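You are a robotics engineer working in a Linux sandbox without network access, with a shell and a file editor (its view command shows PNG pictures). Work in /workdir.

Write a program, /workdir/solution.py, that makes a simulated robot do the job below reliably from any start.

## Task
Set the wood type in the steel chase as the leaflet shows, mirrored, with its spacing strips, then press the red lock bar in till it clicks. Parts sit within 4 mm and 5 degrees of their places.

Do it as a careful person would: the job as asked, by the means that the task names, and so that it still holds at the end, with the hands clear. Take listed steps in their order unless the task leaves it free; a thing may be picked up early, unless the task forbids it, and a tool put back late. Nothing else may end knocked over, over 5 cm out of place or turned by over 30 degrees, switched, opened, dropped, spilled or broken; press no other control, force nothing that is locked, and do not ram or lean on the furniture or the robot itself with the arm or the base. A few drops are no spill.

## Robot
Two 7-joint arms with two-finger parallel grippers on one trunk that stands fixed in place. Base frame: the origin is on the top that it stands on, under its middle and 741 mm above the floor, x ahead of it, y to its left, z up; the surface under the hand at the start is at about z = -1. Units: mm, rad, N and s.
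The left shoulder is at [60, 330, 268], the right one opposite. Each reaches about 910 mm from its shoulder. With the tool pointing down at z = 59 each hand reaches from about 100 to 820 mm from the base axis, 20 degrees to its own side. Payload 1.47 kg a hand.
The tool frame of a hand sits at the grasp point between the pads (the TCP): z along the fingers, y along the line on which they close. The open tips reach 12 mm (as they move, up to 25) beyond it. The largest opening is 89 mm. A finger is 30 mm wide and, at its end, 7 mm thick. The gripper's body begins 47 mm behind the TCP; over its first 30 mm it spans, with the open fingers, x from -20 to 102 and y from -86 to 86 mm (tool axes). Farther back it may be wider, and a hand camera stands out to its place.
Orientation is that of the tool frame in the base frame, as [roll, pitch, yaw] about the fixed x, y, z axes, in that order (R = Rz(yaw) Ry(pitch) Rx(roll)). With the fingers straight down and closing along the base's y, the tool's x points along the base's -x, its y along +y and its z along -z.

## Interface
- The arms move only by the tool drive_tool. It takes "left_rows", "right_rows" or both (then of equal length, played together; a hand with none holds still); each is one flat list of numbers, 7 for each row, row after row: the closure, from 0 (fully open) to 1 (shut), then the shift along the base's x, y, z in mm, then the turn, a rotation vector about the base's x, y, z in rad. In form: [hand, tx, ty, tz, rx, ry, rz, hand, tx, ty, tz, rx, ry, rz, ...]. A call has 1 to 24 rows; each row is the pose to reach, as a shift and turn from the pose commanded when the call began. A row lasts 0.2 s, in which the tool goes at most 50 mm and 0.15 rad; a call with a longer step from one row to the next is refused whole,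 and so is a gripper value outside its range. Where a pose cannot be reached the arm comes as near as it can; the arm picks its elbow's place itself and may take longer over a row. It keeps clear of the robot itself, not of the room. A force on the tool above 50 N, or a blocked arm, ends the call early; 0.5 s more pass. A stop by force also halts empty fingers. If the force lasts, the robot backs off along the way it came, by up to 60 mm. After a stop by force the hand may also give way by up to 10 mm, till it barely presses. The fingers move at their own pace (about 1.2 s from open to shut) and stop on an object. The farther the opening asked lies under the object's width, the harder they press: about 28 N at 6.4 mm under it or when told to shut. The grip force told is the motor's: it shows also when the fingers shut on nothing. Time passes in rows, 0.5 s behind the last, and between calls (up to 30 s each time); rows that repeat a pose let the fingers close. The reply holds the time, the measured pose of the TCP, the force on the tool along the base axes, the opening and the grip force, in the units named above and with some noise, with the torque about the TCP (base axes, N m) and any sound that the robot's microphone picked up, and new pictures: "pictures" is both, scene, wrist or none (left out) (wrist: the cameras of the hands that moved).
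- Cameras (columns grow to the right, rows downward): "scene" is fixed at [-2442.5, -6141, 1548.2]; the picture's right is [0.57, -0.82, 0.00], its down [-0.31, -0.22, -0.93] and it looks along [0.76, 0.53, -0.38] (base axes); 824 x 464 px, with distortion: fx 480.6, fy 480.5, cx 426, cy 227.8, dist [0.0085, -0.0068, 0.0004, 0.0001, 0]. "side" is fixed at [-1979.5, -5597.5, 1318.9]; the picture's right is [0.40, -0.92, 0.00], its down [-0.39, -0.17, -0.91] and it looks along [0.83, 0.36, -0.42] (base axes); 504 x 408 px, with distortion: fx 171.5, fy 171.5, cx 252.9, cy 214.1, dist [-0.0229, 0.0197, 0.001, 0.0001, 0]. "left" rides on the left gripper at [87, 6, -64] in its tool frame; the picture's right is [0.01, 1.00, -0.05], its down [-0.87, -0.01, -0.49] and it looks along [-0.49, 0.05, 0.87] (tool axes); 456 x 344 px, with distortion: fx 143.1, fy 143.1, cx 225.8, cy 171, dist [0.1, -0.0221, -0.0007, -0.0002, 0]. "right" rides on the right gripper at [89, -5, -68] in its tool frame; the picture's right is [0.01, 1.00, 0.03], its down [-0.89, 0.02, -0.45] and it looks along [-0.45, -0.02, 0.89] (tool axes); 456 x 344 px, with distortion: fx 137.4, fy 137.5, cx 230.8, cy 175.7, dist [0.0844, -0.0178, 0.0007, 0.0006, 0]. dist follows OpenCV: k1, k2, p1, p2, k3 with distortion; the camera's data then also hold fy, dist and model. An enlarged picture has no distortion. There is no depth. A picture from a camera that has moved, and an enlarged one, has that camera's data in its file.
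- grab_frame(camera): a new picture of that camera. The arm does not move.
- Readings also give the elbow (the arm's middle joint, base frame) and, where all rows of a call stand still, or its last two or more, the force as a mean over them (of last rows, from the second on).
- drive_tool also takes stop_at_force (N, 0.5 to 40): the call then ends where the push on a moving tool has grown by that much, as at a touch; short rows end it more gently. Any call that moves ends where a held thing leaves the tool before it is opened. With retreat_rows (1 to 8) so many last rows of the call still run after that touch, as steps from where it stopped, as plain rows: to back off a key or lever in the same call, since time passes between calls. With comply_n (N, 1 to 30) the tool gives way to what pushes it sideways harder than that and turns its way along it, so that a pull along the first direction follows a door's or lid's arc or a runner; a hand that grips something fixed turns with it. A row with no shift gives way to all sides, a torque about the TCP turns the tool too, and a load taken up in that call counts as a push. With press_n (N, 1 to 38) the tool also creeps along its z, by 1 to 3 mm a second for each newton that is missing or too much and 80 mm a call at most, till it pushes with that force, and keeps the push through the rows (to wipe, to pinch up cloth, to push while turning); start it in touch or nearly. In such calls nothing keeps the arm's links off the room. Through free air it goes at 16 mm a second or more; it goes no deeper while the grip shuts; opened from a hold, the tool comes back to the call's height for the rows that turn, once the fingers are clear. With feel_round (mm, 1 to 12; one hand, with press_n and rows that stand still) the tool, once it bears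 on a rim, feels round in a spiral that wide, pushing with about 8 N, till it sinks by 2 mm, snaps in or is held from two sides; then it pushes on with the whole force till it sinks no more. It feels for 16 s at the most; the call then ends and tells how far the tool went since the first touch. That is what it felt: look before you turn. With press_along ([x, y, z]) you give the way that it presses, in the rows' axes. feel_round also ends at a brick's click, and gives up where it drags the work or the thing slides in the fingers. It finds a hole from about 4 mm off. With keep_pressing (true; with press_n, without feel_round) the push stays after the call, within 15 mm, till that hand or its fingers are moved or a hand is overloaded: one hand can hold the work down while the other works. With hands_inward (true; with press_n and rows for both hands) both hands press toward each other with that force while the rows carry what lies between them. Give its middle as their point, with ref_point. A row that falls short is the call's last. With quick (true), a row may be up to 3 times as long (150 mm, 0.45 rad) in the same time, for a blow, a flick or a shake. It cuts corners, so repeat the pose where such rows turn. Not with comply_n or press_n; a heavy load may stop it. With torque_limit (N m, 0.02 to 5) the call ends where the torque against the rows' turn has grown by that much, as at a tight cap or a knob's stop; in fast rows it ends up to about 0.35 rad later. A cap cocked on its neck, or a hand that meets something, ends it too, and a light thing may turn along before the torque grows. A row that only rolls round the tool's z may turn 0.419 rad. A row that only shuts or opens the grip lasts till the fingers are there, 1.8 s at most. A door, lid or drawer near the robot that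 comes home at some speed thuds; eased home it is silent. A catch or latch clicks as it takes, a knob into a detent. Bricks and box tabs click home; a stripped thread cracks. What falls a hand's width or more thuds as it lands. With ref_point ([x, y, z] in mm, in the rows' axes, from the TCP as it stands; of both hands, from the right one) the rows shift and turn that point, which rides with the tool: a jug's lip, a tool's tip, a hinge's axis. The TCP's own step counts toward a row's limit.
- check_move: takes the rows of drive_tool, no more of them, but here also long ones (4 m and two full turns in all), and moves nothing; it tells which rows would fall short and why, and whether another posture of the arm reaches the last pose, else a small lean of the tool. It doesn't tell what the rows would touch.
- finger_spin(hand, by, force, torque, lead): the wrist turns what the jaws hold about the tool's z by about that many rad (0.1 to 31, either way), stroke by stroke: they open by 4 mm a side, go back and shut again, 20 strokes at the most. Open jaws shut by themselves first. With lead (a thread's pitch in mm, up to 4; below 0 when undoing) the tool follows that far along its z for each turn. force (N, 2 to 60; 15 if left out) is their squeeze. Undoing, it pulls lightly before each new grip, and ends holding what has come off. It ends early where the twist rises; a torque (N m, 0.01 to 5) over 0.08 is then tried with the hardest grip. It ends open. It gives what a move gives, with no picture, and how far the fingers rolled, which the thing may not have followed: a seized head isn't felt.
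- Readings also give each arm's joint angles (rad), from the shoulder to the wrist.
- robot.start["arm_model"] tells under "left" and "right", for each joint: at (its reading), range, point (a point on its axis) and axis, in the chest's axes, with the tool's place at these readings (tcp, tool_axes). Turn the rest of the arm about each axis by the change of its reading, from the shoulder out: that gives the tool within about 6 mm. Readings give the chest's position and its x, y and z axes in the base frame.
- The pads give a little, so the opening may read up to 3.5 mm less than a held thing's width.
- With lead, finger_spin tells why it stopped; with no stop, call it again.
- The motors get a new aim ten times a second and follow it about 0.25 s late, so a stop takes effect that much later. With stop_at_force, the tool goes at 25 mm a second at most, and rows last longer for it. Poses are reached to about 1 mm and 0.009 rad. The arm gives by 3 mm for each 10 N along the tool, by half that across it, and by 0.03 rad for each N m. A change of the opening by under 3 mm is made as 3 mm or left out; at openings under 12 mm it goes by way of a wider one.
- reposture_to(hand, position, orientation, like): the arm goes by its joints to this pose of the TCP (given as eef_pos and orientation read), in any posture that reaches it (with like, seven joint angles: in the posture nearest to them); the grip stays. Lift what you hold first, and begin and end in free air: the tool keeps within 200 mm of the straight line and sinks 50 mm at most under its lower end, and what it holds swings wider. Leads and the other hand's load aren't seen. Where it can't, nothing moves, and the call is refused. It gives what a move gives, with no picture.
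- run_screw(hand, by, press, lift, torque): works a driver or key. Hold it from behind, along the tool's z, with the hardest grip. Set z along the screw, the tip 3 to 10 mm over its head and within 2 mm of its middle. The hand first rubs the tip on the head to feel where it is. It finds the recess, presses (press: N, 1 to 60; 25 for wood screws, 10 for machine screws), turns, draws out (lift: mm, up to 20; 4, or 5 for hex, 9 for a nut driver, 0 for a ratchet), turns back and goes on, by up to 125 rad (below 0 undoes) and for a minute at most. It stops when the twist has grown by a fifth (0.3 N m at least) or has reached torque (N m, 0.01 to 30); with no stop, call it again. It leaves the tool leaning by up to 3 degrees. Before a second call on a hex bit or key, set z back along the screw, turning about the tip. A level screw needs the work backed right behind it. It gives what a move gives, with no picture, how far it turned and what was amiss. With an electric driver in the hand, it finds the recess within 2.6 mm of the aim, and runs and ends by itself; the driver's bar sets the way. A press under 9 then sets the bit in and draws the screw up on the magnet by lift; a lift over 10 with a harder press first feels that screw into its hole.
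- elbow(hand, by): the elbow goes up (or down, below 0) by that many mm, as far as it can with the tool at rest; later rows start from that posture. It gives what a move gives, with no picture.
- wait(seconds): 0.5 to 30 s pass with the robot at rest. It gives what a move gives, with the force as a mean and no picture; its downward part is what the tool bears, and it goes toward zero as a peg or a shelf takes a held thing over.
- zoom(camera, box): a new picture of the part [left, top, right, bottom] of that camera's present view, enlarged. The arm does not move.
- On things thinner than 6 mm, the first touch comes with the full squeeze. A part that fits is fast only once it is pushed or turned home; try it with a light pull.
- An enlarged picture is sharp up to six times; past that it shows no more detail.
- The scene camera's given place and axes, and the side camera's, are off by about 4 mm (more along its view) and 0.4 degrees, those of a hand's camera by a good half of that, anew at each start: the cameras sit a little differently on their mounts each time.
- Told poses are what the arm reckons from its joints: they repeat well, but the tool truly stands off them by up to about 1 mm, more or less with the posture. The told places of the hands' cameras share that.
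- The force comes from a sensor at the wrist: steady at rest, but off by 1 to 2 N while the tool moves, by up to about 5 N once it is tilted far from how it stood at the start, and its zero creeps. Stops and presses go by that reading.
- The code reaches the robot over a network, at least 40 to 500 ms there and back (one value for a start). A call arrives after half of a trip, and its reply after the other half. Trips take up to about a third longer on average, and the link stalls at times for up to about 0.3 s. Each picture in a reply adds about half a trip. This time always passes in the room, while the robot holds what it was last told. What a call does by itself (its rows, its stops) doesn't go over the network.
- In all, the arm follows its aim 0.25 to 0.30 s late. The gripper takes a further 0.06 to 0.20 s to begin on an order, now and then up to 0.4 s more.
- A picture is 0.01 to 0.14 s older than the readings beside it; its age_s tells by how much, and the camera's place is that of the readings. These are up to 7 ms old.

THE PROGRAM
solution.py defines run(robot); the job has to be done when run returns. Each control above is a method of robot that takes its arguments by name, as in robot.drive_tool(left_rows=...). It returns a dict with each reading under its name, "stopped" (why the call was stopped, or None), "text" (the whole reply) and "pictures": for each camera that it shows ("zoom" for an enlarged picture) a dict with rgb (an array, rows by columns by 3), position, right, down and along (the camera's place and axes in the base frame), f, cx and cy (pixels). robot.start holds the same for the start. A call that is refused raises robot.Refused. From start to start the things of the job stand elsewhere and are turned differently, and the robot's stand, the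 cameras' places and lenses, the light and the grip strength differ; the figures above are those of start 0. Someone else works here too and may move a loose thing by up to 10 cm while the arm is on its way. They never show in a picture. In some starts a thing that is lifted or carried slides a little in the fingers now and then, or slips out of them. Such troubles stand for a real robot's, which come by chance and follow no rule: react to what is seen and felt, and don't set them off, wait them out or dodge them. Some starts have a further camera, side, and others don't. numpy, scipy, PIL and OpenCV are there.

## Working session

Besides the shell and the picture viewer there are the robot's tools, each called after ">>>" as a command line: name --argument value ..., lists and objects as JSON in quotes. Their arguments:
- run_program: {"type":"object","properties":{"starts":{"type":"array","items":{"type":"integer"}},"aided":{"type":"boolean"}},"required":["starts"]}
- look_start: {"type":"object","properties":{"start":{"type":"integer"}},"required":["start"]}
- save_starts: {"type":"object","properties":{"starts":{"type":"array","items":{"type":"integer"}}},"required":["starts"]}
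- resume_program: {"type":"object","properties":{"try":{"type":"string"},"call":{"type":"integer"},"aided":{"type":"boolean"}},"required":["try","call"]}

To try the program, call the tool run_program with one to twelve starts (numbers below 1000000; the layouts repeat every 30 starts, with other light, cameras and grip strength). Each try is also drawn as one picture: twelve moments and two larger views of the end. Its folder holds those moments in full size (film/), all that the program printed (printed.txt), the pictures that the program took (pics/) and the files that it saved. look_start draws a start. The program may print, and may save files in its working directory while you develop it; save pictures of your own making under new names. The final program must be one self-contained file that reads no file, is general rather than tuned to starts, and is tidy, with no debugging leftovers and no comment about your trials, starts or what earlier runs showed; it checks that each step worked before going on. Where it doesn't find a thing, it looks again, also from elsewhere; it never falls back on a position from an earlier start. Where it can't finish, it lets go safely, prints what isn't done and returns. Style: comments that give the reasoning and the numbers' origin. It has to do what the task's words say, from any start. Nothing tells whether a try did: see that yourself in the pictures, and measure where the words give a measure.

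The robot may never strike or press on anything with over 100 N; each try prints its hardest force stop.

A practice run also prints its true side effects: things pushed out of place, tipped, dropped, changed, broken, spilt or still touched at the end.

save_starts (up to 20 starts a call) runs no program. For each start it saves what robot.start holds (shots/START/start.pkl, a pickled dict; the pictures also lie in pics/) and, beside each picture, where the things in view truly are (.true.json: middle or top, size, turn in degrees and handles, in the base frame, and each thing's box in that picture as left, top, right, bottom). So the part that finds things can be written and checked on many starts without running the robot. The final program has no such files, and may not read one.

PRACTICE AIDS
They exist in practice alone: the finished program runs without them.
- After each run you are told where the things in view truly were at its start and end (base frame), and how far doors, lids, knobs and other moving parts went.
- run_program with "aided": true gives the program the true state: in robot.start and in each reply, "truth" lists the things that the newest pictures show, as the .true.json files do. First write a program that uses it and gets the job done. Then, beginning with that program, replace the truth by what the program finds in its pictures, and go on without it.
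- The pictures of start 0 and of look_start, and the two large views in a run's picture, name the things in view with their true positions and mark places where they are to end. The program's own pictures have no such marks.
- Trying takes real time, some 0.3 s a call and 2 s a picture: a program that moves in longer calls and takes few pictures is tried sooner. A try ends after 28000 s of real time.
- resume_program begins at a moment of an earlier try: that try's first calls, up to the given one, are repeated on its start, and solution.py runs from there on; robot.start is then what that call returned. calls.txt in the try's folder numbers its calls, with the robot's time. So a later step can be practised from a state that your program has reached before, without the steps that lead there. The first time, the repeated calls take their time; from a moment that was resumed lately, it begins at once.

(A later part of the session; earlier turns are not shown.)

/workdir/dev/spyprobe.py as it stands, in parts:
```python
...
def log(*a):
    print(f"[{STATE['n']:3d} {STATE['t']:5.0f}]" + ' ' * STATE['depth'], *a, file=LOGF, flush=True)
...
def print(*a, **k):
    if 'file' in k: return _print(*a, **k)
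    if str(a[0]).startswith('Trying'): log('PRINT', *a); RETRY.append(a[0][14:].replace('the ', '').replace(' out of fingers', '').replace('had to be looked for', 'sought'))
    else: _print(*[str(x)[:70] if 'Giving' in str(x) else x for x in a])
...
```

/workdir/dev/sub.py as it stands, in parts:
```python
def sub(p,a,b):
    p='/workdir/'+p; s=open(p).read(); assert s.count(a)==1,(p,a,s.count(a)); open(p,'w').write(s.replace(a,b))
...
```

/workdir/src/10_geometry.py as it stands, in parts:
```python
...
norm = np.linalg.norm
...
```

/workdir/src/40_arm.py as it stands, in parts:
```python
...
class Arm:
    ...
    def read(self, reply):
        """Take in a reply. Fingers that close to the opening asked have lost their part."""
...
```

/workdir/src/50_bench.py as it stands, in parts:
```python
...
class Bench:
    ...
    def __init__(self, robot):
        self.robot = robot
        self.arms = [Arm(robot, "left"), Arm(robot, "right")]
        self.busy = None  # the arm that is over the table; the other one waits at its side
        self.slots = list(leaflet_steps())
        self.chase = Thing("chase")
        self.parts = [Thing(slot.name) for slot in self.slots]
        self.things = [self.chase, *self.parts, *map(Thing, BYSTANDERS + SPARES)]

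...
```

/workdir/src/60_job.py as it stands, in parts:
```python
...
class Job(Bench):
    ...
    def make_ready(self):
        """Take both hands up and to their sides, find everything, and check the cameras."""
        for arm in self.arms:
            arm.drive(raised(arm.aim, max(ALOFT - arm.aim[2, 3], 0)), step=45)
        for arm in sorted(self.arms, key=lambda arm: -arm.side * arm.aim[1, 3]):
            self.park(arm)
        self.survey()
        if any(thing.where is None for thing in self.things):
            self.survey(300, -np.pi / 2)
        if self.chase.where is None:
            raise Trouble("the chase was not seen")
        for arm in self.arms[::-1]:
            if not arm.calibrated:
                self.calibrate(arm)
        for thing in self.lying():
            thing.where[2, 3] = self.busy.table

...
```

>>> run_program --starts '[172,64,22,110,21,63,61,65,68,70]' --aided true

```text
start 172: the program ran to its end; ended at 1318 s after 675 calls; force stops 0; side effects: none; picture: runs/046_start172/film.png
truly, at the start (base frame, mm): steel chase middle [231.0, -188.0, 8.0], turned -83.0 degrees; green spacing strip middle [313.0, -399.0, 6.0], turned -156.0 degrees; brown spacing strip middle [326.0, 47.0, 6.0], turned 92.0 degrees; brown spacing strip middle [235.0, 267.0, 6.0], turned 109.0 degrees; wood letter c middle [114.0, -488.0, 12.0], turned -94.0 degrees; wood letter u middle [62.0, -561.0, 12.0], turned 73.0 degrees; wood letter r middle [41.0, -90.0, 12.0], turned -72.0 degrees; wood letter r middle [-73.0, 65.0, 12.0], turned -169.0 degrees; wood letter y middle [71.0, -194.0, 12.0], turned -29.0 degrees; wood letter w middle [108.0, 125.0, 12.0], turned 42.0 degrees; wood letter e middle [220.0, 112.0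, 12.0], turned -145.0 degrees; wood letter e middle [138.0, 20.0, 12.0], turned -129.0 degrees; wood letter k middle [83.0, -412.0, 12.0], turned 111.0 degrees; star block middle [201.0, -38.0, 12.0], turned 162.0 degrees; lock bar middle [361.0, -679.0, 10.0], turned 36.0 degrees; leaflet middle [501.0, -146.0, 133.0], turned -83.0 degrees
truly, at the end (base frame, mm): steel chase middle [231.0, -188.0, 8.0], turned -83.0 degrees; green spacing strip middle [222.0, -109.0, 10.0], turned -83.0 degrees; brown spacing strip middle [297.0, -190.0, 10.0], turned -83.0 degrees; brown spacing strip middle [235.0, -197.0, 10.0], turned -83.0 degrees; wood letter c middle [274.0, -259.0, 16.0], turned -83.0 degrees; wood letter u middle [270.0, -230.0, 16.0], turned -83.0 degrees; wood letter r middle [263.0, -167.0, 16.0], turned -83.0 degrees; wood letter r middle [267.0, -199.0, 16.0], turned -83.0 degrees; wood letter y middle [259.0, -133.0, 16.0], turned -83.0 degrees; wood letter w middle [211.0, -258.0, 16.0], turned -83.0 degrees; wood letter e middle [207.0, -224.0, 16.0], turned -83.0 degrees; wood letter e middle [204.0, -200.0, 16.0], turned -83.0 degrees; wood letter k middle [201.0, -171.0, 16.0], turned -83.0 degrees; star block middle [197.0, -138.0, 16.0], turned 97.0 degrees; lock bar middle [171.0, -206.0, 15.0], turned -83.0 degrees
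The forme is set, and the lock bar has clicked.
R: R slipped. C slipped.
set 14 real 1628 cpu 116

start 64: the program ran to its end; ended at 1031 s after 543 calls; force stops 0; side effects: none; picture: runs/046_start64/film.png
truly, at the start (base frame, mm): steel chase middle [245.0, -228.0, 5.0], turned -178.0 degrees; green spacing strip middle [436.0, -367.0, 3.0], turned -85.0 degrees; brown spacing strip middle [231.0, 275.0, 3.0], turned -19.0 degrees; brown spacing strip middle [462.0, 74.0, 3.0], turned 20.0 degrees; wood letter c middle [144.0, 138.0, 8.0], turned -73.0 degrees; wood letter u middle [426.0, -676.0, 8.0], turned 106.0 degrees; wood letter r middle [329.0, 95.0, 8.0], turned -92.0 degrees; wood letter r middle [307.0, -538.0, 8.0], turned 60.0 degrees; wood letter y middle [414.0, -21.0, 8.0], turned -89.0 degrees; wood letter w middle [161.0, 76.0, 8.0], turned 3.0 degrees; wood letter e middle [222.0, -528.0, 8.0], turned 113.0 degrees; wood letter e middle [233.0, -62.0, 8.0], turned 38.0 degrees; wood letter k middle [419.0, -159.0, 8.0], turned -103.0 degrees; star block middle [174.0, -75.0, 8.0], turned -108.0 degrees; lock bar middle [538.0, -610.0, 7.0], turned 85.0 degrees; leaflet middle [625.0, -180.0, 129.0], turned -87.0 degrees
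truly, at the end (base frame, mm): steel chase middle [245.0, -228.0, 5.0], turned -178.0 degrees; green spacing strip middle [325.0, -226.0, 7.0], turned 2.0 degrees; brown spacing strip middle [236.0, -231.0, 7.0], turned 2.0 degrees; brown spacing strip middle [238.0, -293.0, 7.0], turned -178.0 degrees; wood letter c middle [172.0, -264.0, 12.0], turned -178.0 degrees; wood letter u middle [201.0, -263.0, 12.0], turned -178.0 degrees; wood letter r middle [232.0, -262.0, 12.0], turned -178.0 degrees; wood letter r middle [264.0, -261.0, 12.0], turned -178.0 degrees; wood letter y middle [298.0, -260.0, 12.0], turned -178.0 degrees; wood letter w middle [178.0, -201.0, 12.0], turned -178.0 degrees; wood letter e middle [212.0, -200.0, 12.0], turned -178.0 degrees; wood letter e middle [236.0, -200.0, 12.0], turned -178.0 degrees; wood letter k middle [265.0, -199.0, 12.0], turned -178.0 degrees; star block middle [298.0, -198.0, 12.0], turned -178.0 degrees; lock bar middle [233.0, -166.0, 11.0], turned -178.0 degrees
The forme is set, and the lock bar has clicked.
R: Y sought. R slipped.
set 14 real 1282 cpu 58

start 22: the program ran to its end; ended at 1558 s after 732 calls; force stops 0; side effects: none; picture: runs/046_start22/film.png
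truly, at the start (base frame, mm): steel chase middle [231.0, -188.0, 8.0], turned -83.0 degrees; green spacing strip middle [313.0, -399.0, 6.0], turned -156.0 degrees; brown spacing strip middle [326.0, 47.0, 6.0], turned 92.0 degrees; brown spacing strip middle [235.0, 267.0, 6.0], turned 109.0 degrees; wood letter c middle [114.0, -488.0, 11.0], turned -94.0 degrees; wood letter u middle [62.0, -561.0, 11.0], turned 73.0 degrees; wood letter r middle [41.0, -90.0, 11.0], turned -72.0 degrees; wood letter r middle [-73.0, 65.0, 11.0], turned -169.0 degrees; wood letter y middle [71.0, -194.0, 11.0], turned -29.0 degrees; wood letter w middle [108.0, 125.0, 11.0], turned 42.0 degrees; wood letter e middle [220.0, 112.0, 11.0], turned -145.0 degrees; wood letter e middle [138.0, 20.0, 11.0], turned -129.0 degrees; wood letter k middle [83.0, -412.0, 11.0], turned 111.0 degrees; star block middle [201.0, -38.0, 11.0], turned 162.0 degrees; lock bar middle [361.0, -679.0, 10.0], turned 36.0 degrees; leaflet middle [501.0, -146.0, 132.0], turned -83.0 degrees
truly, at the end (base frame, mm): steel chase middle [231.0, -188.0, 8.0], turned -83.0 degrees; green spacing strip middle [222.0, -109.0, 10.0], turned 97.0 degrees; brown spacing strip middle [297.0, -191.0, 10.0], turned 97.0 degrees; brown spacing strip middle [235.0, -198.0, 10.0], turned -83.0 degrees; wood letter c middle [274.0, -260.0, 15.0], turned -83.0 degrees; wood letter u middle [270.0, -230.0, 15.0], turned -83.0 degrees; wood letter r middle [263.0, -167.0, 15.0], turned -83.0 degrees; wood letter r middle [267.0, -199.0, 15.0], turned -83.0 degrees; wood letter y middle [259.0, -133.0, 15.0], turned -83.0 degrees; wood letter w middle [211.0, -258.0, 15.0], turned -84.0 degrees; wood letter e middle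 [207.0, -224.0, 15.0], turned -83.0 degrees; wood letter e middle [204.0, -200.0, 15.0], turned -83.0 degrees; wood letter k middle [201.0, -171.0, 15.0], turned -83.0 degrees; star block middle [197.0, -138.0, 15.0], turned 97.0 degrees; lock bar middle [171.0, -206.0, 14.0], turned -83.0 degrees
The forme is set, and the lock bar has clicked.
R: right arm has no clear way. K sought. W slipped.
set 14 real 1913 cpu 151

start 110: the program ran to its end; ended at 1024 s after 577 calls; force stops 0; side effects: none; picture: runs/046_start110/film.png
truly, at the start (base frame, mm): steel chase middle [262.0, 230.0, 5.0], turned 19.0 degrees; green spacing strip middle [-17.0, 544.0, 3.0], turned 35.0 degrees; brown spacing strip middle [243.0, 749.0, 3.0], turned -128.0 degrees; brown spacing strip middle [437.0, 20.0, 3.0], turned 131.0 degrees; wood letter c middle [98.0, 423.0, 9.0], turned 102.0 degrees; wood letter u middle [280.0, 395.0, 9.0], turned 66.0 degrees; wood letter r middle [137.0, 567.0, 9.0], turned -112.0 degrees; wood letter r middle [86.0, 79.0, 9.0], turned -172.0 degrees; wood letter y middle [180.0, 2.0, 9.0], turned -159.0 degrees; wood letter w middle [307.0, 77.0, 9.0], turned -69.0 degrees; wood letter e middle [286.0, 509.0, 9.0], turned 90.0 degrees; wood letter e middle [231.0, -105.0, 9.0], turned 115.0 degrees; wood letter k middle [403.0, 555.0, 9.0], turned -117.0 degrees; star block middle [223.0, 493.0, 9.0], turned 101.0 degrees; lock bar middle [412.0, -171.0, 8.0], turned -69.0 degrees; wood letter t middle [343.0, -7.0, 9.0], turned -68.0 degrees
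truly, at the end (base frame, mm): steel chase middle [262.0, 230.0, 5.0], turned 19.0 degrees; green spacing strip middle [187.0, 204.0, 7.0], turned 19.0 degrees; brown spacing strip middle [271.0, 236.0, 7.0], turned 19.0 degrees; brown spacing strip middle [251.0, 295.0, 7.0], turned 19.0 degrees; wood letter c middle [322.0, 287.0, 13.0], turned 19.0 degrees; wood letter u middle [294.0, 277.0, 13.0], turned 19.0 degrees; wood letter r middle [265.0, 267.0, 13.0], turned 19.0 degrees; wood letter r middle [234.0, 256.0, 13.0], turned 19.0 degrees; wood letter y middle [202.0, 245.0, 13.0], turned 19.0 degrees; wood letter w middle [334.0, 225.0, 13.0], turned 19.0 degrees; wood letter e middle [279.0, 206.0, 13.0], turned 19.0 degrees; wood letter e middle [302.0, 214.0, 13.0], turned 19.0 degrees; wood letter k middle [252.0, 197.0, 13.0], turned 19.0 degrees; star block middle [221.0, 186.0, 13.0], turned 19.0 degrees; lock bar middle [292.0, 174.0, 12.0], turned 19.0 degrees
The forme is set, and the lock bar has clicked.
R: U sought.
set 14 real 1252 cpu 58

start 21: the program ran to its end; ended at 1340 s after 685 calls; force stops 0; side effects: none; picture: runs/046_start21/film.png
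truly, at the start (base frame, mm): steel chase middle [238.0, 219.0, 1.0], turned -170.0 degrees; green spacing strip middle [84.0, 490.0, -1.0], turned 22.0 degrees; brown spacing strip middle [236.0, -125.0, -1.0], turned -1.0 degrees; brown spacing strip middle [210.0, 669.0, -1.0], turned 45.0 degrees; wood letter c middle [184.0, 419.0, 5.0], turned -137.0 degrees; wood letter u middle [370.0, 86.0, 5.0], turned 31.0 degrees; wood letter r middle [-19.0, 737.0, 5.0], turned 180.0 degrees; wood letter r middle [310.0, 381.0, 5.0], turned -32.0 degrees; wood letter y middle [49.0, 658.0, 5.0], turned 57.0 degrees; wood letter w middle [510.0, -197.0, 5.0], turned -64.0 degrees; wood letter e middle [444.0, 2.0, 5.0], turned -154.0 degrees; wood letter e middle [72.0, 147.0, 5.0], turned 153.0 degrees; wood letter k middle [354.0, 501.0, 5.0], turned 23.0 degrees; star block middle [240.0, 477.0, 5.0], turned 119.0 degrees; lock bar middle [361.0, -161.0, 4.0], turned 31.0 degrees; wood letter t middle [330.0, 32.0, 5.0], turned -127.0 degrees
truly, at the end (base frame, mm): steel chase middle [238.0, 219.0, 1.0], turned -170.0 degrees; green spacing strip middle [317.0, 232.0, 3.0], turned -170.0 degrees; brown spacing strip middle [239.0, 154.0, 3.0], turned -170.0 degrees; brown spacing strip middle [229.0, 215.0, 3.0], turned 10.0 degrees; wood letter c middle [169.0, 173.0, 9.0], turned -170.0 degrees; wood letter u middle [199.0, 178.0, 9.0], turned -170.0 degrees; wood letter r middle [229.0, 183.0, 9.0], turned -170.0 degrees; wood letter r middle [261.0, 189.0, 9.0], turned -170.0 degrees; wood letter y middle [295.0, 194.0, 9.0], turned -170.0 degrees; wood letter w middle [167.0, 236.0, 9.0], turned -170.0 degrees; wood letter e middle [201.0, 242.0,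 9.0], turned -170.0 degrees; wood letter e middle [225.0, 245.0, 9.0], turned -170.0 degrees; wood letter k middle [254.0, 250.0, 9.0], turned -170.0 degrees; star block middle [286.0, 256.0, 9.0], turned -170.0 degrees; lock bar middle [218.0, 279.0, 8.0], turned -170.0 degrees
The forme is set, and the lock bar has clicked.
R: Y slipped. Y sought. fingers missed C. C sought.
set 14 real 1576 cpu 68

start 63: the program ran to its end; ended at 1052 s after 554 calls; force stops 0; side effects: none; picture: runs/046_start63/film.png
truly, at the start (base frame, mm): steel chase middle [223.0, 209.0, 7.0], turned 171.0 degrees; green spacing strip middle [251.0, 681.0, 5.0], turned 130.0 degrees; brown spacing strip middle [520.0, 522.0, 5.0], turned -99.0 degrees; brown spacing strip middle [375.0, 9.0, 5.0], turned -86.0 degrees; wood letter c middle [412.0, 568.0, 11.0], turned -31.0 degrees; wood letter u middle [116.0, 90.0, 11.0], turned 157.0 degrees; wood letter r middle [260.0, 492.0, 11.0], turned 20.0 degrees; wood letter r middle [400.0, 483.0, 11.0], turned 37.0 degrees; wood letter y middle [386.0, 325.0, 11.0], turned -91.0 degrees; wood letter w middle [445.0, 112.0, 11.0], turned -36.0 degrees; wood letter e middle [294.0, -262.0, 11.0], turned 50.0 degrees; wood letter e middle [247.0, -126.0, 11.0], turned 15.0 degrees; wood letter k middle [147.0, 419.0, 11.0], turned -140.0 degrees; star block middle [268.0, 427.0, 11.0], turned -120.0 degrees; lock bar middle [62.0, -209.0, 9.0], turned 173.0 degrees; leaflet middle [620.0, 95.0, 132.0], turned -99.0 degrees
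truly, at the end (base frame, mm): steel chase middle [223.0, 209.0, 7.0], turned 171.0 degrees; green spacing strip middle [302.0, 197.0, 9.0], turned 171.0 degrees; brown spacing strip middle [214.0, 208.0, 9.0], turned -9.0 degrees; brown spacing strip middle [204.0, 147.0, 9.0], turned -9.0 degrees; wood letter c middle [144.0, 188.0, 15.0], turned 171.0 degrees; wood letter u middle [173.0, 183.0, 15.0], turned 171.0 degrees; wood letter r middle [236.0, 173.0, 15.0], turned 171.0 degrees; wood letter r middle [204.0, 178.0, 15.0], turned 171.0 degrees; wood letter y middle [269.0, 168.0, 15.0], turned 171.0 degrees; wood letter w middle [163.0, 248.0, 15.0], turned 171.0 degrees; wood letter e middle [196.0, 242.0, 15.0], turned 171.0 degrees; wood letter e middle [220.0, 238.0, 15.0], turned 171.0 degrees; wood letter k middle [248.0, 234.0, 15.0], turned 171.0 degrees; star block middle [281.0, 229.0, 15.0], turned 171.0 degrees; lock bar middle [223.0, 273.0, 14.0], turned 171.0 degrees
The forme is set, and the lock bar has clicked.
R: right arm fell short of a pose.
set 14 real 1279 cpu 53

start 61: the program ran to its end; ended at 993 s after 479 calls; force stops 0; side effects: none; picture: runs/046_start61/film.png
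truly, at the start (base frame, mm): steel chase middle [258.0, -138.0, 6.0], turned -16.0 degrees; green spacing strip middle [269.0, -488.0, 4.0], turned -114.0 degrees; brown spacing strip middle [347.0, 56.0, 4.0], turned -111.0 degrees; brown spacing strip middle [416.0, 63.0, 4.0], turned -107.0 degrees; wood letter c middle [333.0, -404.0, 10.0], turned 86.0 degrees; wood letter u middle [223.0, 247.0, 10.0], turned -82.0 degrees; wood letter r middle [210.0, 33.0, 10.0], turned 85.0 degrees; wood letter y middle [180.0, 109.0, 10.0], turned -155.0 degrees; wood letter w middle [65.0, 156.0, 10.0], turned 143.0 degrees; wood letter e middle [325.0, 273.0, 10.0], turned 72.0 degrees; wood letter e middle [41.0, -242.0, 10.0], turned -116.0 degrees; wood letter k middle [413.0, 229.0, 10.0], turned -33.0 degrees; star block middle [130.0, -500.0, 10.0], turned 56.0 degrees; lock bar middle [258.0, -627.0, 8.0], turned -80.0 degrees; leaflet middle [572.0, -157.0, 131.0], turned -104.0 degrees; red poster ink tin middle [616.0, 198.0, 28.0], turned -49.0 degrees
truly, at the end (base frame, mm): steel chase middle [258.0, -138.0, 6.0], turned -16.0 degrees; green spacing strip middle [182.0, -116.0, 8.0], turned 164.0 degrees; brown spacing strip middle [286.0, -78.0, 8.0], turned 164.0 degrees; brown spacing strip middle [268.0, -138.0, 8.0], turned 164.0 degrees; wood letter c middle [341.0, -126.0, 14.0], turned -16.0 degrees; wood letter u middle [311.0, -117.0, 14.0], turned -16.0 degrees; wood letter r middle [251.0, -100.0, 14.0], turned -16.0 degrees; wood letter r middle [281.0, -109.0, 14.0], turned -16.0 degrees; wood letter y middle [218.0, -91.0, 14.0], turned -16.0 degrees; wood letter w middle [314.0, -183.0, 14.0], turned -16.0 degrees; wood letter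 e middle [282.0, -174.0, 14.0], turned -16.0 degrees; wood letter e middle [259.0, -167.0, 14.0], turned -16.0 degrees; wood letter k middle [231.0, -159.0, 14.0], turned -16.0 degrees; star block middle [199.0, -150.0, 14.0], turned 164.0 degrees; lock bar middle [251.0, -200.0, 13.0], turned -16.0 degrees
The forme is set, and the lock bar has clicked.
R:
set 14 real 1246 cpu 50

start 65: the program ran to its end; ended at 741 s after 442 calls; force stops 0; side effects: none; picture: runs/046_start65/film.png
truly, at the start (base frame, mm): steel chase middle [273.0, 139.0, 4.0], turned 86.0 degrees; green spacing strip middle [548.0, -137.0, 2.0], turned -82.0 degrees; brown spacing strip middle [475.0, 519.0, 2.0], turned 58.0 degrees; brown spacing strip middle [357.0, 598.0, 2.0], turned 69.0 degrees; wood letter c middle [277.0, 308.0, 8.0], turned -96.0 degrees; wood letter u middle [288.0, 399.0, 8.0], turned 2.0 degrees; wood letter r middle [463.0, 166.0, 8.0], turned -160.0 degrees; wood letter r middle [365.0, 328.0, 8.0], turned -128.0 degrees; wood letter y middle [387.0, 488.0, 8.0], turned -84.0 degrees; wood letter e middle [392.0, -194.0, 8.0], turned 73.0 degrees; wood letter e middle [308.0, -185.0, 8.0], turned 11.0 degrees; wood letter k middle [275.0, -277.0, 8.0], turned 7.0 degrees; star block middle [403.0, -20.0, 8.0], turned -161.0 degrees; lock bar middle [317.0, -395.0, 6.0], turned -56.0 degrees; leaflet middle [660.0, 135.0, 129.0], turned -87.0 degrees; wood letter a middle [342.0, -43.0, 8.0], turned -66.0 degrees
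truly, at the end (base frame, mm): steel chase middle [273.0, 139.0, 4.0], turned 86.0 degrees; green spacing strip middle [267.0, 60.0, 6.0], turned 86.0 degrees; brown spacing strip middle [209.0, 153.0, 6.0], turned 86.0 degrees; brown spacing strip middle [271.0, 149.0, 6.0], turned -94.0 degrees; wood letter c middle [244.0, 216.0, 12.0], turned 86.0 degrees; wood letter u middle [242.0, 187.0, 12.0], turned 86.0 degrees; wood letter r middle [238.0, 124.0, 12.0], turned 86.0 degrees; wood letter r middle [240.0, 156.0, 12.0], turned 86.0 degrees; wood letter y middle [236.0, 90.0, 12.0], turned 86.0 degrees; wood letter w middle [306.0, 203.0, 12.0], turned 86.0 degrees; wood letter e middle [303.0, 169.0, 12.0], turned 86.0 degrees; wood letter e middle [302.0, 146.0, 12.0], turned 86.0 degrees; wood letter k middle [300.0, 117.0, 12.0], turned 86.0 degrees; star block middle [297.0, 84.0, 12.0], turned -94.0 degrees; lock bar middle [336.0, 145.0, 11.0], turned 86.0 degrees
The forme is set, and the lock bar has clicked.
R:
set 14 real 974 cpu 48

start 68: the program ran to its end; ended at 827 s after 446 calls; force stops 0; side effects: none; picture: runs/046_start68/film.png
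truly, at the start (base frame, mm): steel chase middle [321.0, 85.0, 0.0], turned -84.0 degrees; green spacing strip middle [315.0, 372.0, -2.0], turned 4.0 degrees; brown spacing strip middle [156.0, 513.0, -2.0], turned -11.0 degrees; brown spacing strip middle [357.0, -278.0, -2.0], turned -37.0 degrees; wood letter c middle [406.0, -89.0, 3.0], turned -171.0 degrees; wood letter u middle [534.0, -283.0, 3.0], turned 91.0 degrees; wood letter r middle [94.0, 89.0, 3.0], turned -51.0 degrees; wood letter r middle [-5.0, 240.0, 3.0], turned 100.0 degrees; wood letter y middle [349.0, -74.0, 3.0], turned 173.0 degrees; wood letter w middle [482.0, 385.0, 3.0], turned 68.0 degrees; wood letter e middle [306.0, 233.0, 3.0], turned -117.0 degrees; wood letter e middle [444.0, 181.0, 3.0], turned -61.0 degrees; wood letter k middle [246.0, 334.0, 3.0], turned 106.0 degrees; star block middle [190.0, -147.0, 3.0], turned 9.0 degrees; lock bar middle [319.0, -468.0, 2.0], turned 167.0 degrees; red poster ink tin middle [577.0, 466.0, 22.0], turned -136.0 degrees
truly, at the end (base frame, mm): steel chase middle [321.0, 85.0, 0.0], turned -84.0 degrees; green spacing strip middle [312.0, 165.0, 2.0], turned -84.0 degrees; brown spacing strip middle [325.0, 75.0, 2.0], turned 96.0 degrees; brown spacing strip middle [386.0, 82.0, 2.0], turned 96.0 degrees; wood letter c middle [362.0, 15.0, 7.0], turned -84.0 degrees; wood letter u middle [359.0, 44.0, 7.0], turned -84.0 degrees; wood letter r middle [353.0, 107.0, 7.0], turned -84.0 degrees; wood letter r middle [356.0, 75.0, 7.0], turned -84.0 degrees; wood letter y middle [349.0, 140.0, 7.0], turned -84.0 degrees; wood letter w middle [300.0, 16.0, 7.0], turned -84.0 degrees; wood letter e middle [294.0, 74.0, 7.0], turned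 -84.0 degrees; wood letter e middle [296.0, 50.0, 7.0], turned -84.0 degrees; wood letter k middle [291.0, 103.0, 7.0], turned -84.0 degrees; star block middle [287.0, 136.0, 7.0], turned 96.0 degrees; lock bar middle [260.0, 69.0, 6.0], turned -84.0 degrees
The forme is set, and the lock bar has clicked.
R: fingers missed C. C sought.
set 14 real 1068 cpu 54

start 70: the program ran to its end; ended at 952 s after 567 calls; force stops 0; side effects: none; picture: runs/046_start70/film.png
truly, at the start (base frame, mm): steel chase middle [278.0, 149.0, 4.0], turned -93.0 degrees; green spacing strip middle [353.0, -189.0, 2.0], turned 175.0 degrees; brown spacing strip middle [212.0, 539.0, 2.0], turned -8.0 degrees; brown spacing strip middle [212.0, 700.0, 2.0], turned 35.0 degrees; wood letter c middle [294.0, 451.0, 8.0], turned -166.0 degrees; wood letter u middle [366.0, -46.0, 8.0], turned 5.0 degrees; wood letter r middle [86.0, -95.0, 8.0], turned -128.0 degrees; wood letter r middle [19.0, 436.0, 8.0], turned 159.0 degrees; wood letter y middle [120.0, 20.0, 8.0], turned -57.0 degrees; wood letter w middle [76.0, 120.0, 8.0], turned -150.0 degrees; wood letter e middle [423.0, 387.0, 8.0], turned 87.0 degrees; wood letter e middle [258.0, 377.0, 8.0], turned 55.0 degrees; wood letter k middle [290.0, -10.0, 8.0], turned -173.0 degrees; star block middle [413.0, 600.0, 8.0], turned 18.0 degrees; lock bar middle [203.0, -180.0, 7.0], turned -11.0 degrees; leaflet middle [569.0, 88.0, 129.0], turned -86.0 degrees
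truly, at the end (base frame, mm): steel chase middle [278.0, 149.0, 4.0], turned -93.0 degrees; green spacing strip middle [282.0, 229.0, 6.0], turned 87.0 degrees; brown spacing strip middle [342.0, 135.0, 6.0], turned 87.0 degrees; brown spacing strip middle [280.0, 139.0, 6.0], turned 87.0 degrees; wood letter c middle [307.0, 73.0, 12.0], turned -93.0 degrees; wood letter u middle [309.0, 102.0, 12.0], turned -93.0 degrees; wood letter r middle [312.0, 165.0, 12.0], turned -93.0 degrees; wood letter r middle [311.0, 133.0, 12.0], turned -93.0 degrees; wood letter y middle [314.0, 199.0, 12.0], turned -93.0 degrees; wood letter w middle [246.0, 84.0, 12.0], turned -93.0 degrees; wood letter e middle [248.0, 118.0, 12.0], turned -93.0 degrees; wood letter e middle [249.0, 142.0, 12.0], turned -93.0 degrees; wood letter k middle [251.0, 171.0, 12.0], turned -93.0 degrees; star block middle [252.0, 204.0, 12.0], turned 87.0 degrees; lock bar middle [215.0, 142.0, 11.0], turned -93.0 degrees
The forme is set, and the lock bar has clicked.
R: green strip sought. R slipped.
set 14 real 1156 cpu 55
```

```bash
cd /workdir; for r in runs/046_*; do echo $r refused $(grep -c REFUSED $r/log.txt) heard: $(grep -o 'heard: [a-z ,]*' $r/log.txt | sort | uniq -c | tr '\n' ' ') maxF $(python - <<E
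import re,numpy as np
print(round(max(np.linalg.norm([float(x) for x in re.findall(r'-?\d+\.?\d*',m)]) for m in re.findall(r' F \[([^\]]*)\]',open('$r/log.txt').read()))))
E
); done; grep -h -B6 -A3 'PRINT.*fell short' runs/046_start63/log.txt | cut -c1-170 | head -14; grep -h -B8 -A1 'PRINT.*no clear way' runs/046_start22/log.txt | cut -c1-200 | head -12
```

```text
runs/046_start110 refused 0 heard: 1 heard: snap maxF 41
runs/046_start172 refused 0 heard: 1 heard: snap maxF 44
runs/046_start21 refused 0 heard: 1 heard: snap maxF 47
runs/046_start22 refused 0 heard: 1 heard: snap maxF 44
runs/046_start61 refused 0 heard: 1 heard: snap maxF 42
runs/046_start63 refused 0 heard: 1 heard: snap maxF 44
runs/046_start64 refused 0 heard: 1 heard: snap maxF 43
runs/046_start65 refused 0 heard: 1 heard: snap maxF 43
runs/046_start68 refused 0 heard: 1 heard: snap maxF 42
runs/046_start70 refused 0 heard: 1 heard: snap maxF 43
[502   952]    . repos r 0 [  69.2 -184.5   98.9] F [-1.   1.7 -1.7] gap 36.9 
[503   953]    . repos r 0 [  23.5 -178.1   88.2] F [-0.9  1.3 -1.8] gap 36.9 
[504   954]    . repos r 0 [  25.3 -203.9   72.5] F [-1.3  1.2 -1.9] gap 36.9 
[505   954]  sight r lock bar [  63.86 -209.19   -1.2 ] [   0.   -0. 3014.] score 1.00 weak 1.00 seen 0.35 err [ 1.87 -0.19  0.3 ] -0.3deg tilt 0 
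[506   958]    . drive r 22 [  34.2 -205.3   43.8] F [-1.4  1.5 -2. ] gap 36.9 
[506   958]  TROUBLE pick the right arm fell short of a pose
[506   958] PRINT Trying again: the right arm fell short of a pose.
[506   958] pick lock bar
[506   958]  grip right tilt 0.42 width 40 gap 53 [ 0.  0. 14.]
[507   960]    . drive r 6 [  17.1 -203.1   86.1] F [-1.2  1.2 -2.2] gap 36.9 
[248   503] sight r chase [ 230.87 -188.98    0.18] [   -1.    -2. -1459.] score 0.82 weak 0.73 seen 0.84 err [-0.13 -0.97  0.18] -0.6deg tilt 0 
[249   503] sight r R [ 262.17 -167.92    4.31] [    0.     0. -1459.] score 1.00 weak 1.00 seen 1.00 err [-0.83 -0.92  0.81] 0.4deg tilt 0 MISFIT [ 0.55 -0.55  0.16  0.02  0.13]
[249   503] pick R
[249   503]  grip right tilt 0.75 width 42.0 gap 55.0 [0 0 6]
[250   514]    . drive r 1 [ 260.1 -171.4   79.9] F [ 0.2 -0.8  0.1] gap 48.8 
[251   528]    . repos r 0 [300.   -0.2  79.2] F [ 0.2 -0.3  0.1] gap 48.8 
[252   540]    . drive r 12 [299.8  -0.3 212.3] F [ 0.2 -0.9  0.1] gap 48.8 
[252   540]  TROUBLE pick the right arm has no clear way
[252   540] PRINT Trying again: the right arm has no clear way.
[252   540] pick R
```

View /workdir/runs/046_start172/film.png

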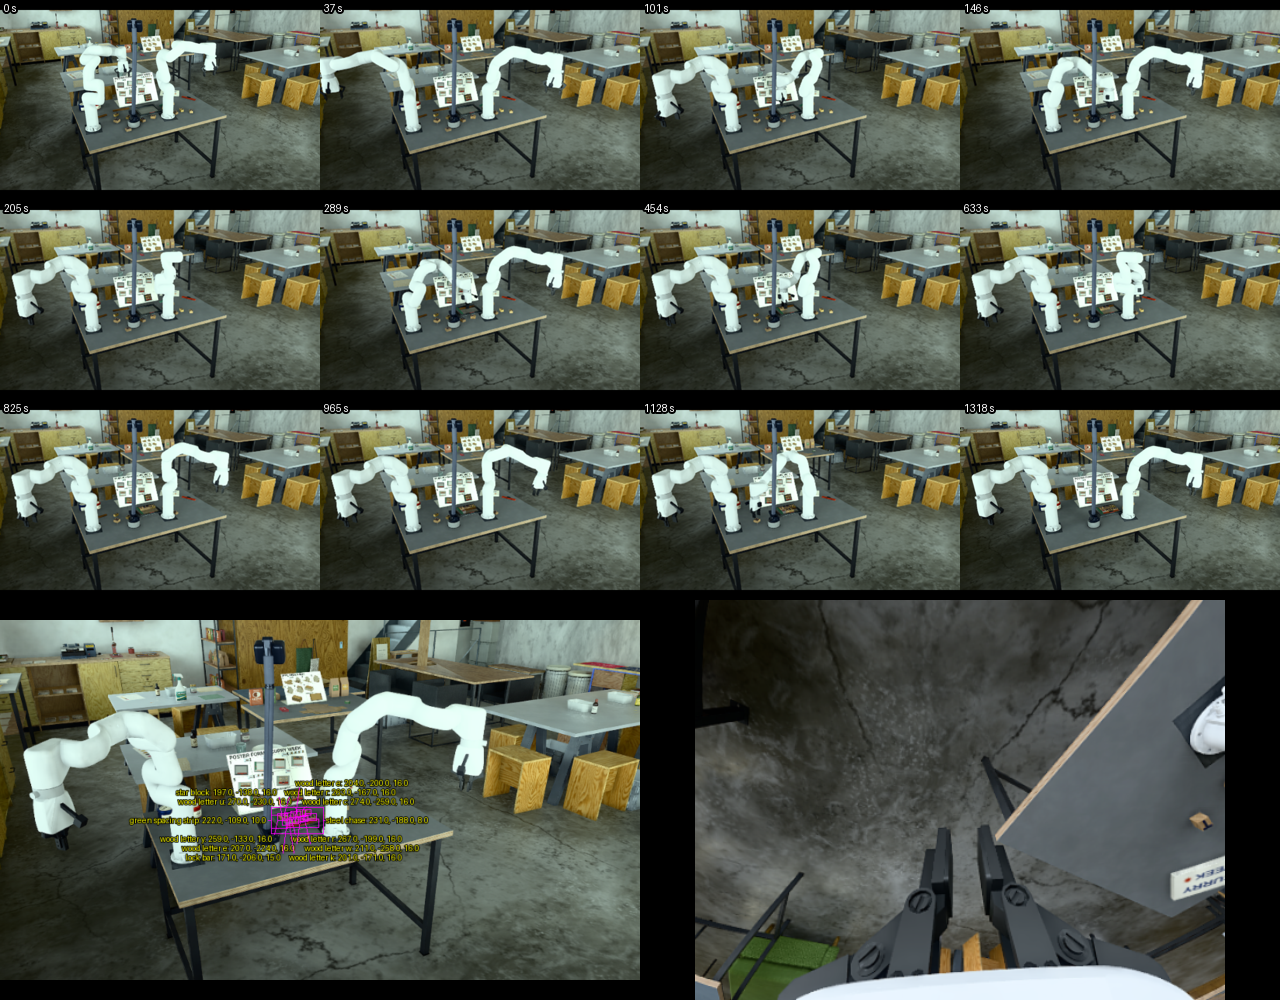

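```bash
cd /workdir/dev; cat > /tmp/e.py <<'E'
from sub import *
sub('src/50_bench.py','the other one waits at its side','the other one is parked')
sub('src/60_job.py','Take both hands up and to their sides, find','Take both hands up and out of the way, find')
E
PYTHONPATH=.:$PYTHONPATH python /tmp/e.py; cd ..; dev/build.sh; awk 'length>120{print FILENAME": "FNR}' src/*.py; python -m pyflakes solution.py 2>&1 | head; grep -n -i -E 'truth|start [0-9]|trial|earlier run|pickle|open\(|debug|todo' solution.py | head; python - <<'E'
import ast,re,collections
s=open('/workdir/solution.py').read(); t=ast.parse(s)
names=[n.name for n in ast.walk(t) if isinstance(n,(ast.FunctionDef,ast.ClassDef))]+[x.id for n in t.body if isinstance(n,ast.Assign) for tt in n.targets for x in ast.walk(tt) if isinstance(x,ast.Name)]
print([n for n in set(names) if len(re.findall(r'\b'+n+r'\b',s))<2])
E
sed -n '/def ease_out/,/return True/p' src/60_job.py
```

```text
1919 solution.py
python3.13: No module named pyflakes
[]
    def ease_out(self, part):
        """Slide a part into the open, with the fingertips on its top; they grip better than
        the table. Every other time, one that lies aslant is rolled toward its foot instead.
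        False if no hand can try that."""
        part.nudges += 1
        roll = 0.15 < lean_of(part.where) < 1.4 and part.nudges % 2
        stand, size = part.kind.stand_for(pose() if roll else part.where)
        top = pose(*apply(part.where @ stand, size * UP), rz=yaw_of(part.where @ stand))
        points, solids = apply(part.where, part.balls()[:, :3]), self.blockers(part)

        def merit(shift):
            """How free the part lies after a shift, less what it would shove on the way."""
            swept = points + np.linspace(0, shift, 9)[:, None]
            spaces = np.min([box_distance(swept, solid) for solid in solids], 0) - 4
            return spaces[-1].clip(None, 20).mean() + 10 * min(spaces.min(), 0) - norm(shift) / 50

        shifts = [top[:3, :2] @ shift for length in (20, 45, 70) for shift in ring(16, length)]
        shift = pose(*-part.kind.size[2] * part.where[:2, 2]) if roll else pose(*max(shifts, key=merit))
        tools = [top @ pose(x * size[0], y, tip_reach(0), rz=quarter * np.pi / 2) @ DOWN
                 for x in (0, -0.25, 0.25) for y in (0, -5, 5) for quarter in range(4)]
        options = []
        for arm in self.arms:
            rooms = np.min([self.room_at(arm, at @ tools, 0, [part]) for at in (pose(), shift)], 0)
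            options += [(apart(tool, top) / 100 + apart(top, pose(*arm.shoulder)) / 2000 - min(room, 0.6), arm, tool)
                        for tool, room in zip(tools, rooms) if room > TIGHT]
        arm, tool = cheapest(options)
        if arm is None:
            return False
        arm.set_gap(0)
        self.travel(arm, raised(tool, HOVER))
        if not arm.drive(raised(tool, 13), step=DESCENT, stop_at_force=6)["stopped"]:  # above the lock bar's handle
            if arm.drive(raised(tool, -3), step=FEELING, stop_at_force=3)["stopped"]:
                arm.drive(shift @ arm.aim, step=1.5 if roll else 4, press_n=8)
                part.where = None if roll else shift @ part.where
        arm.drive(raised(arm.aim, HOVER), step=12)
        return True
```

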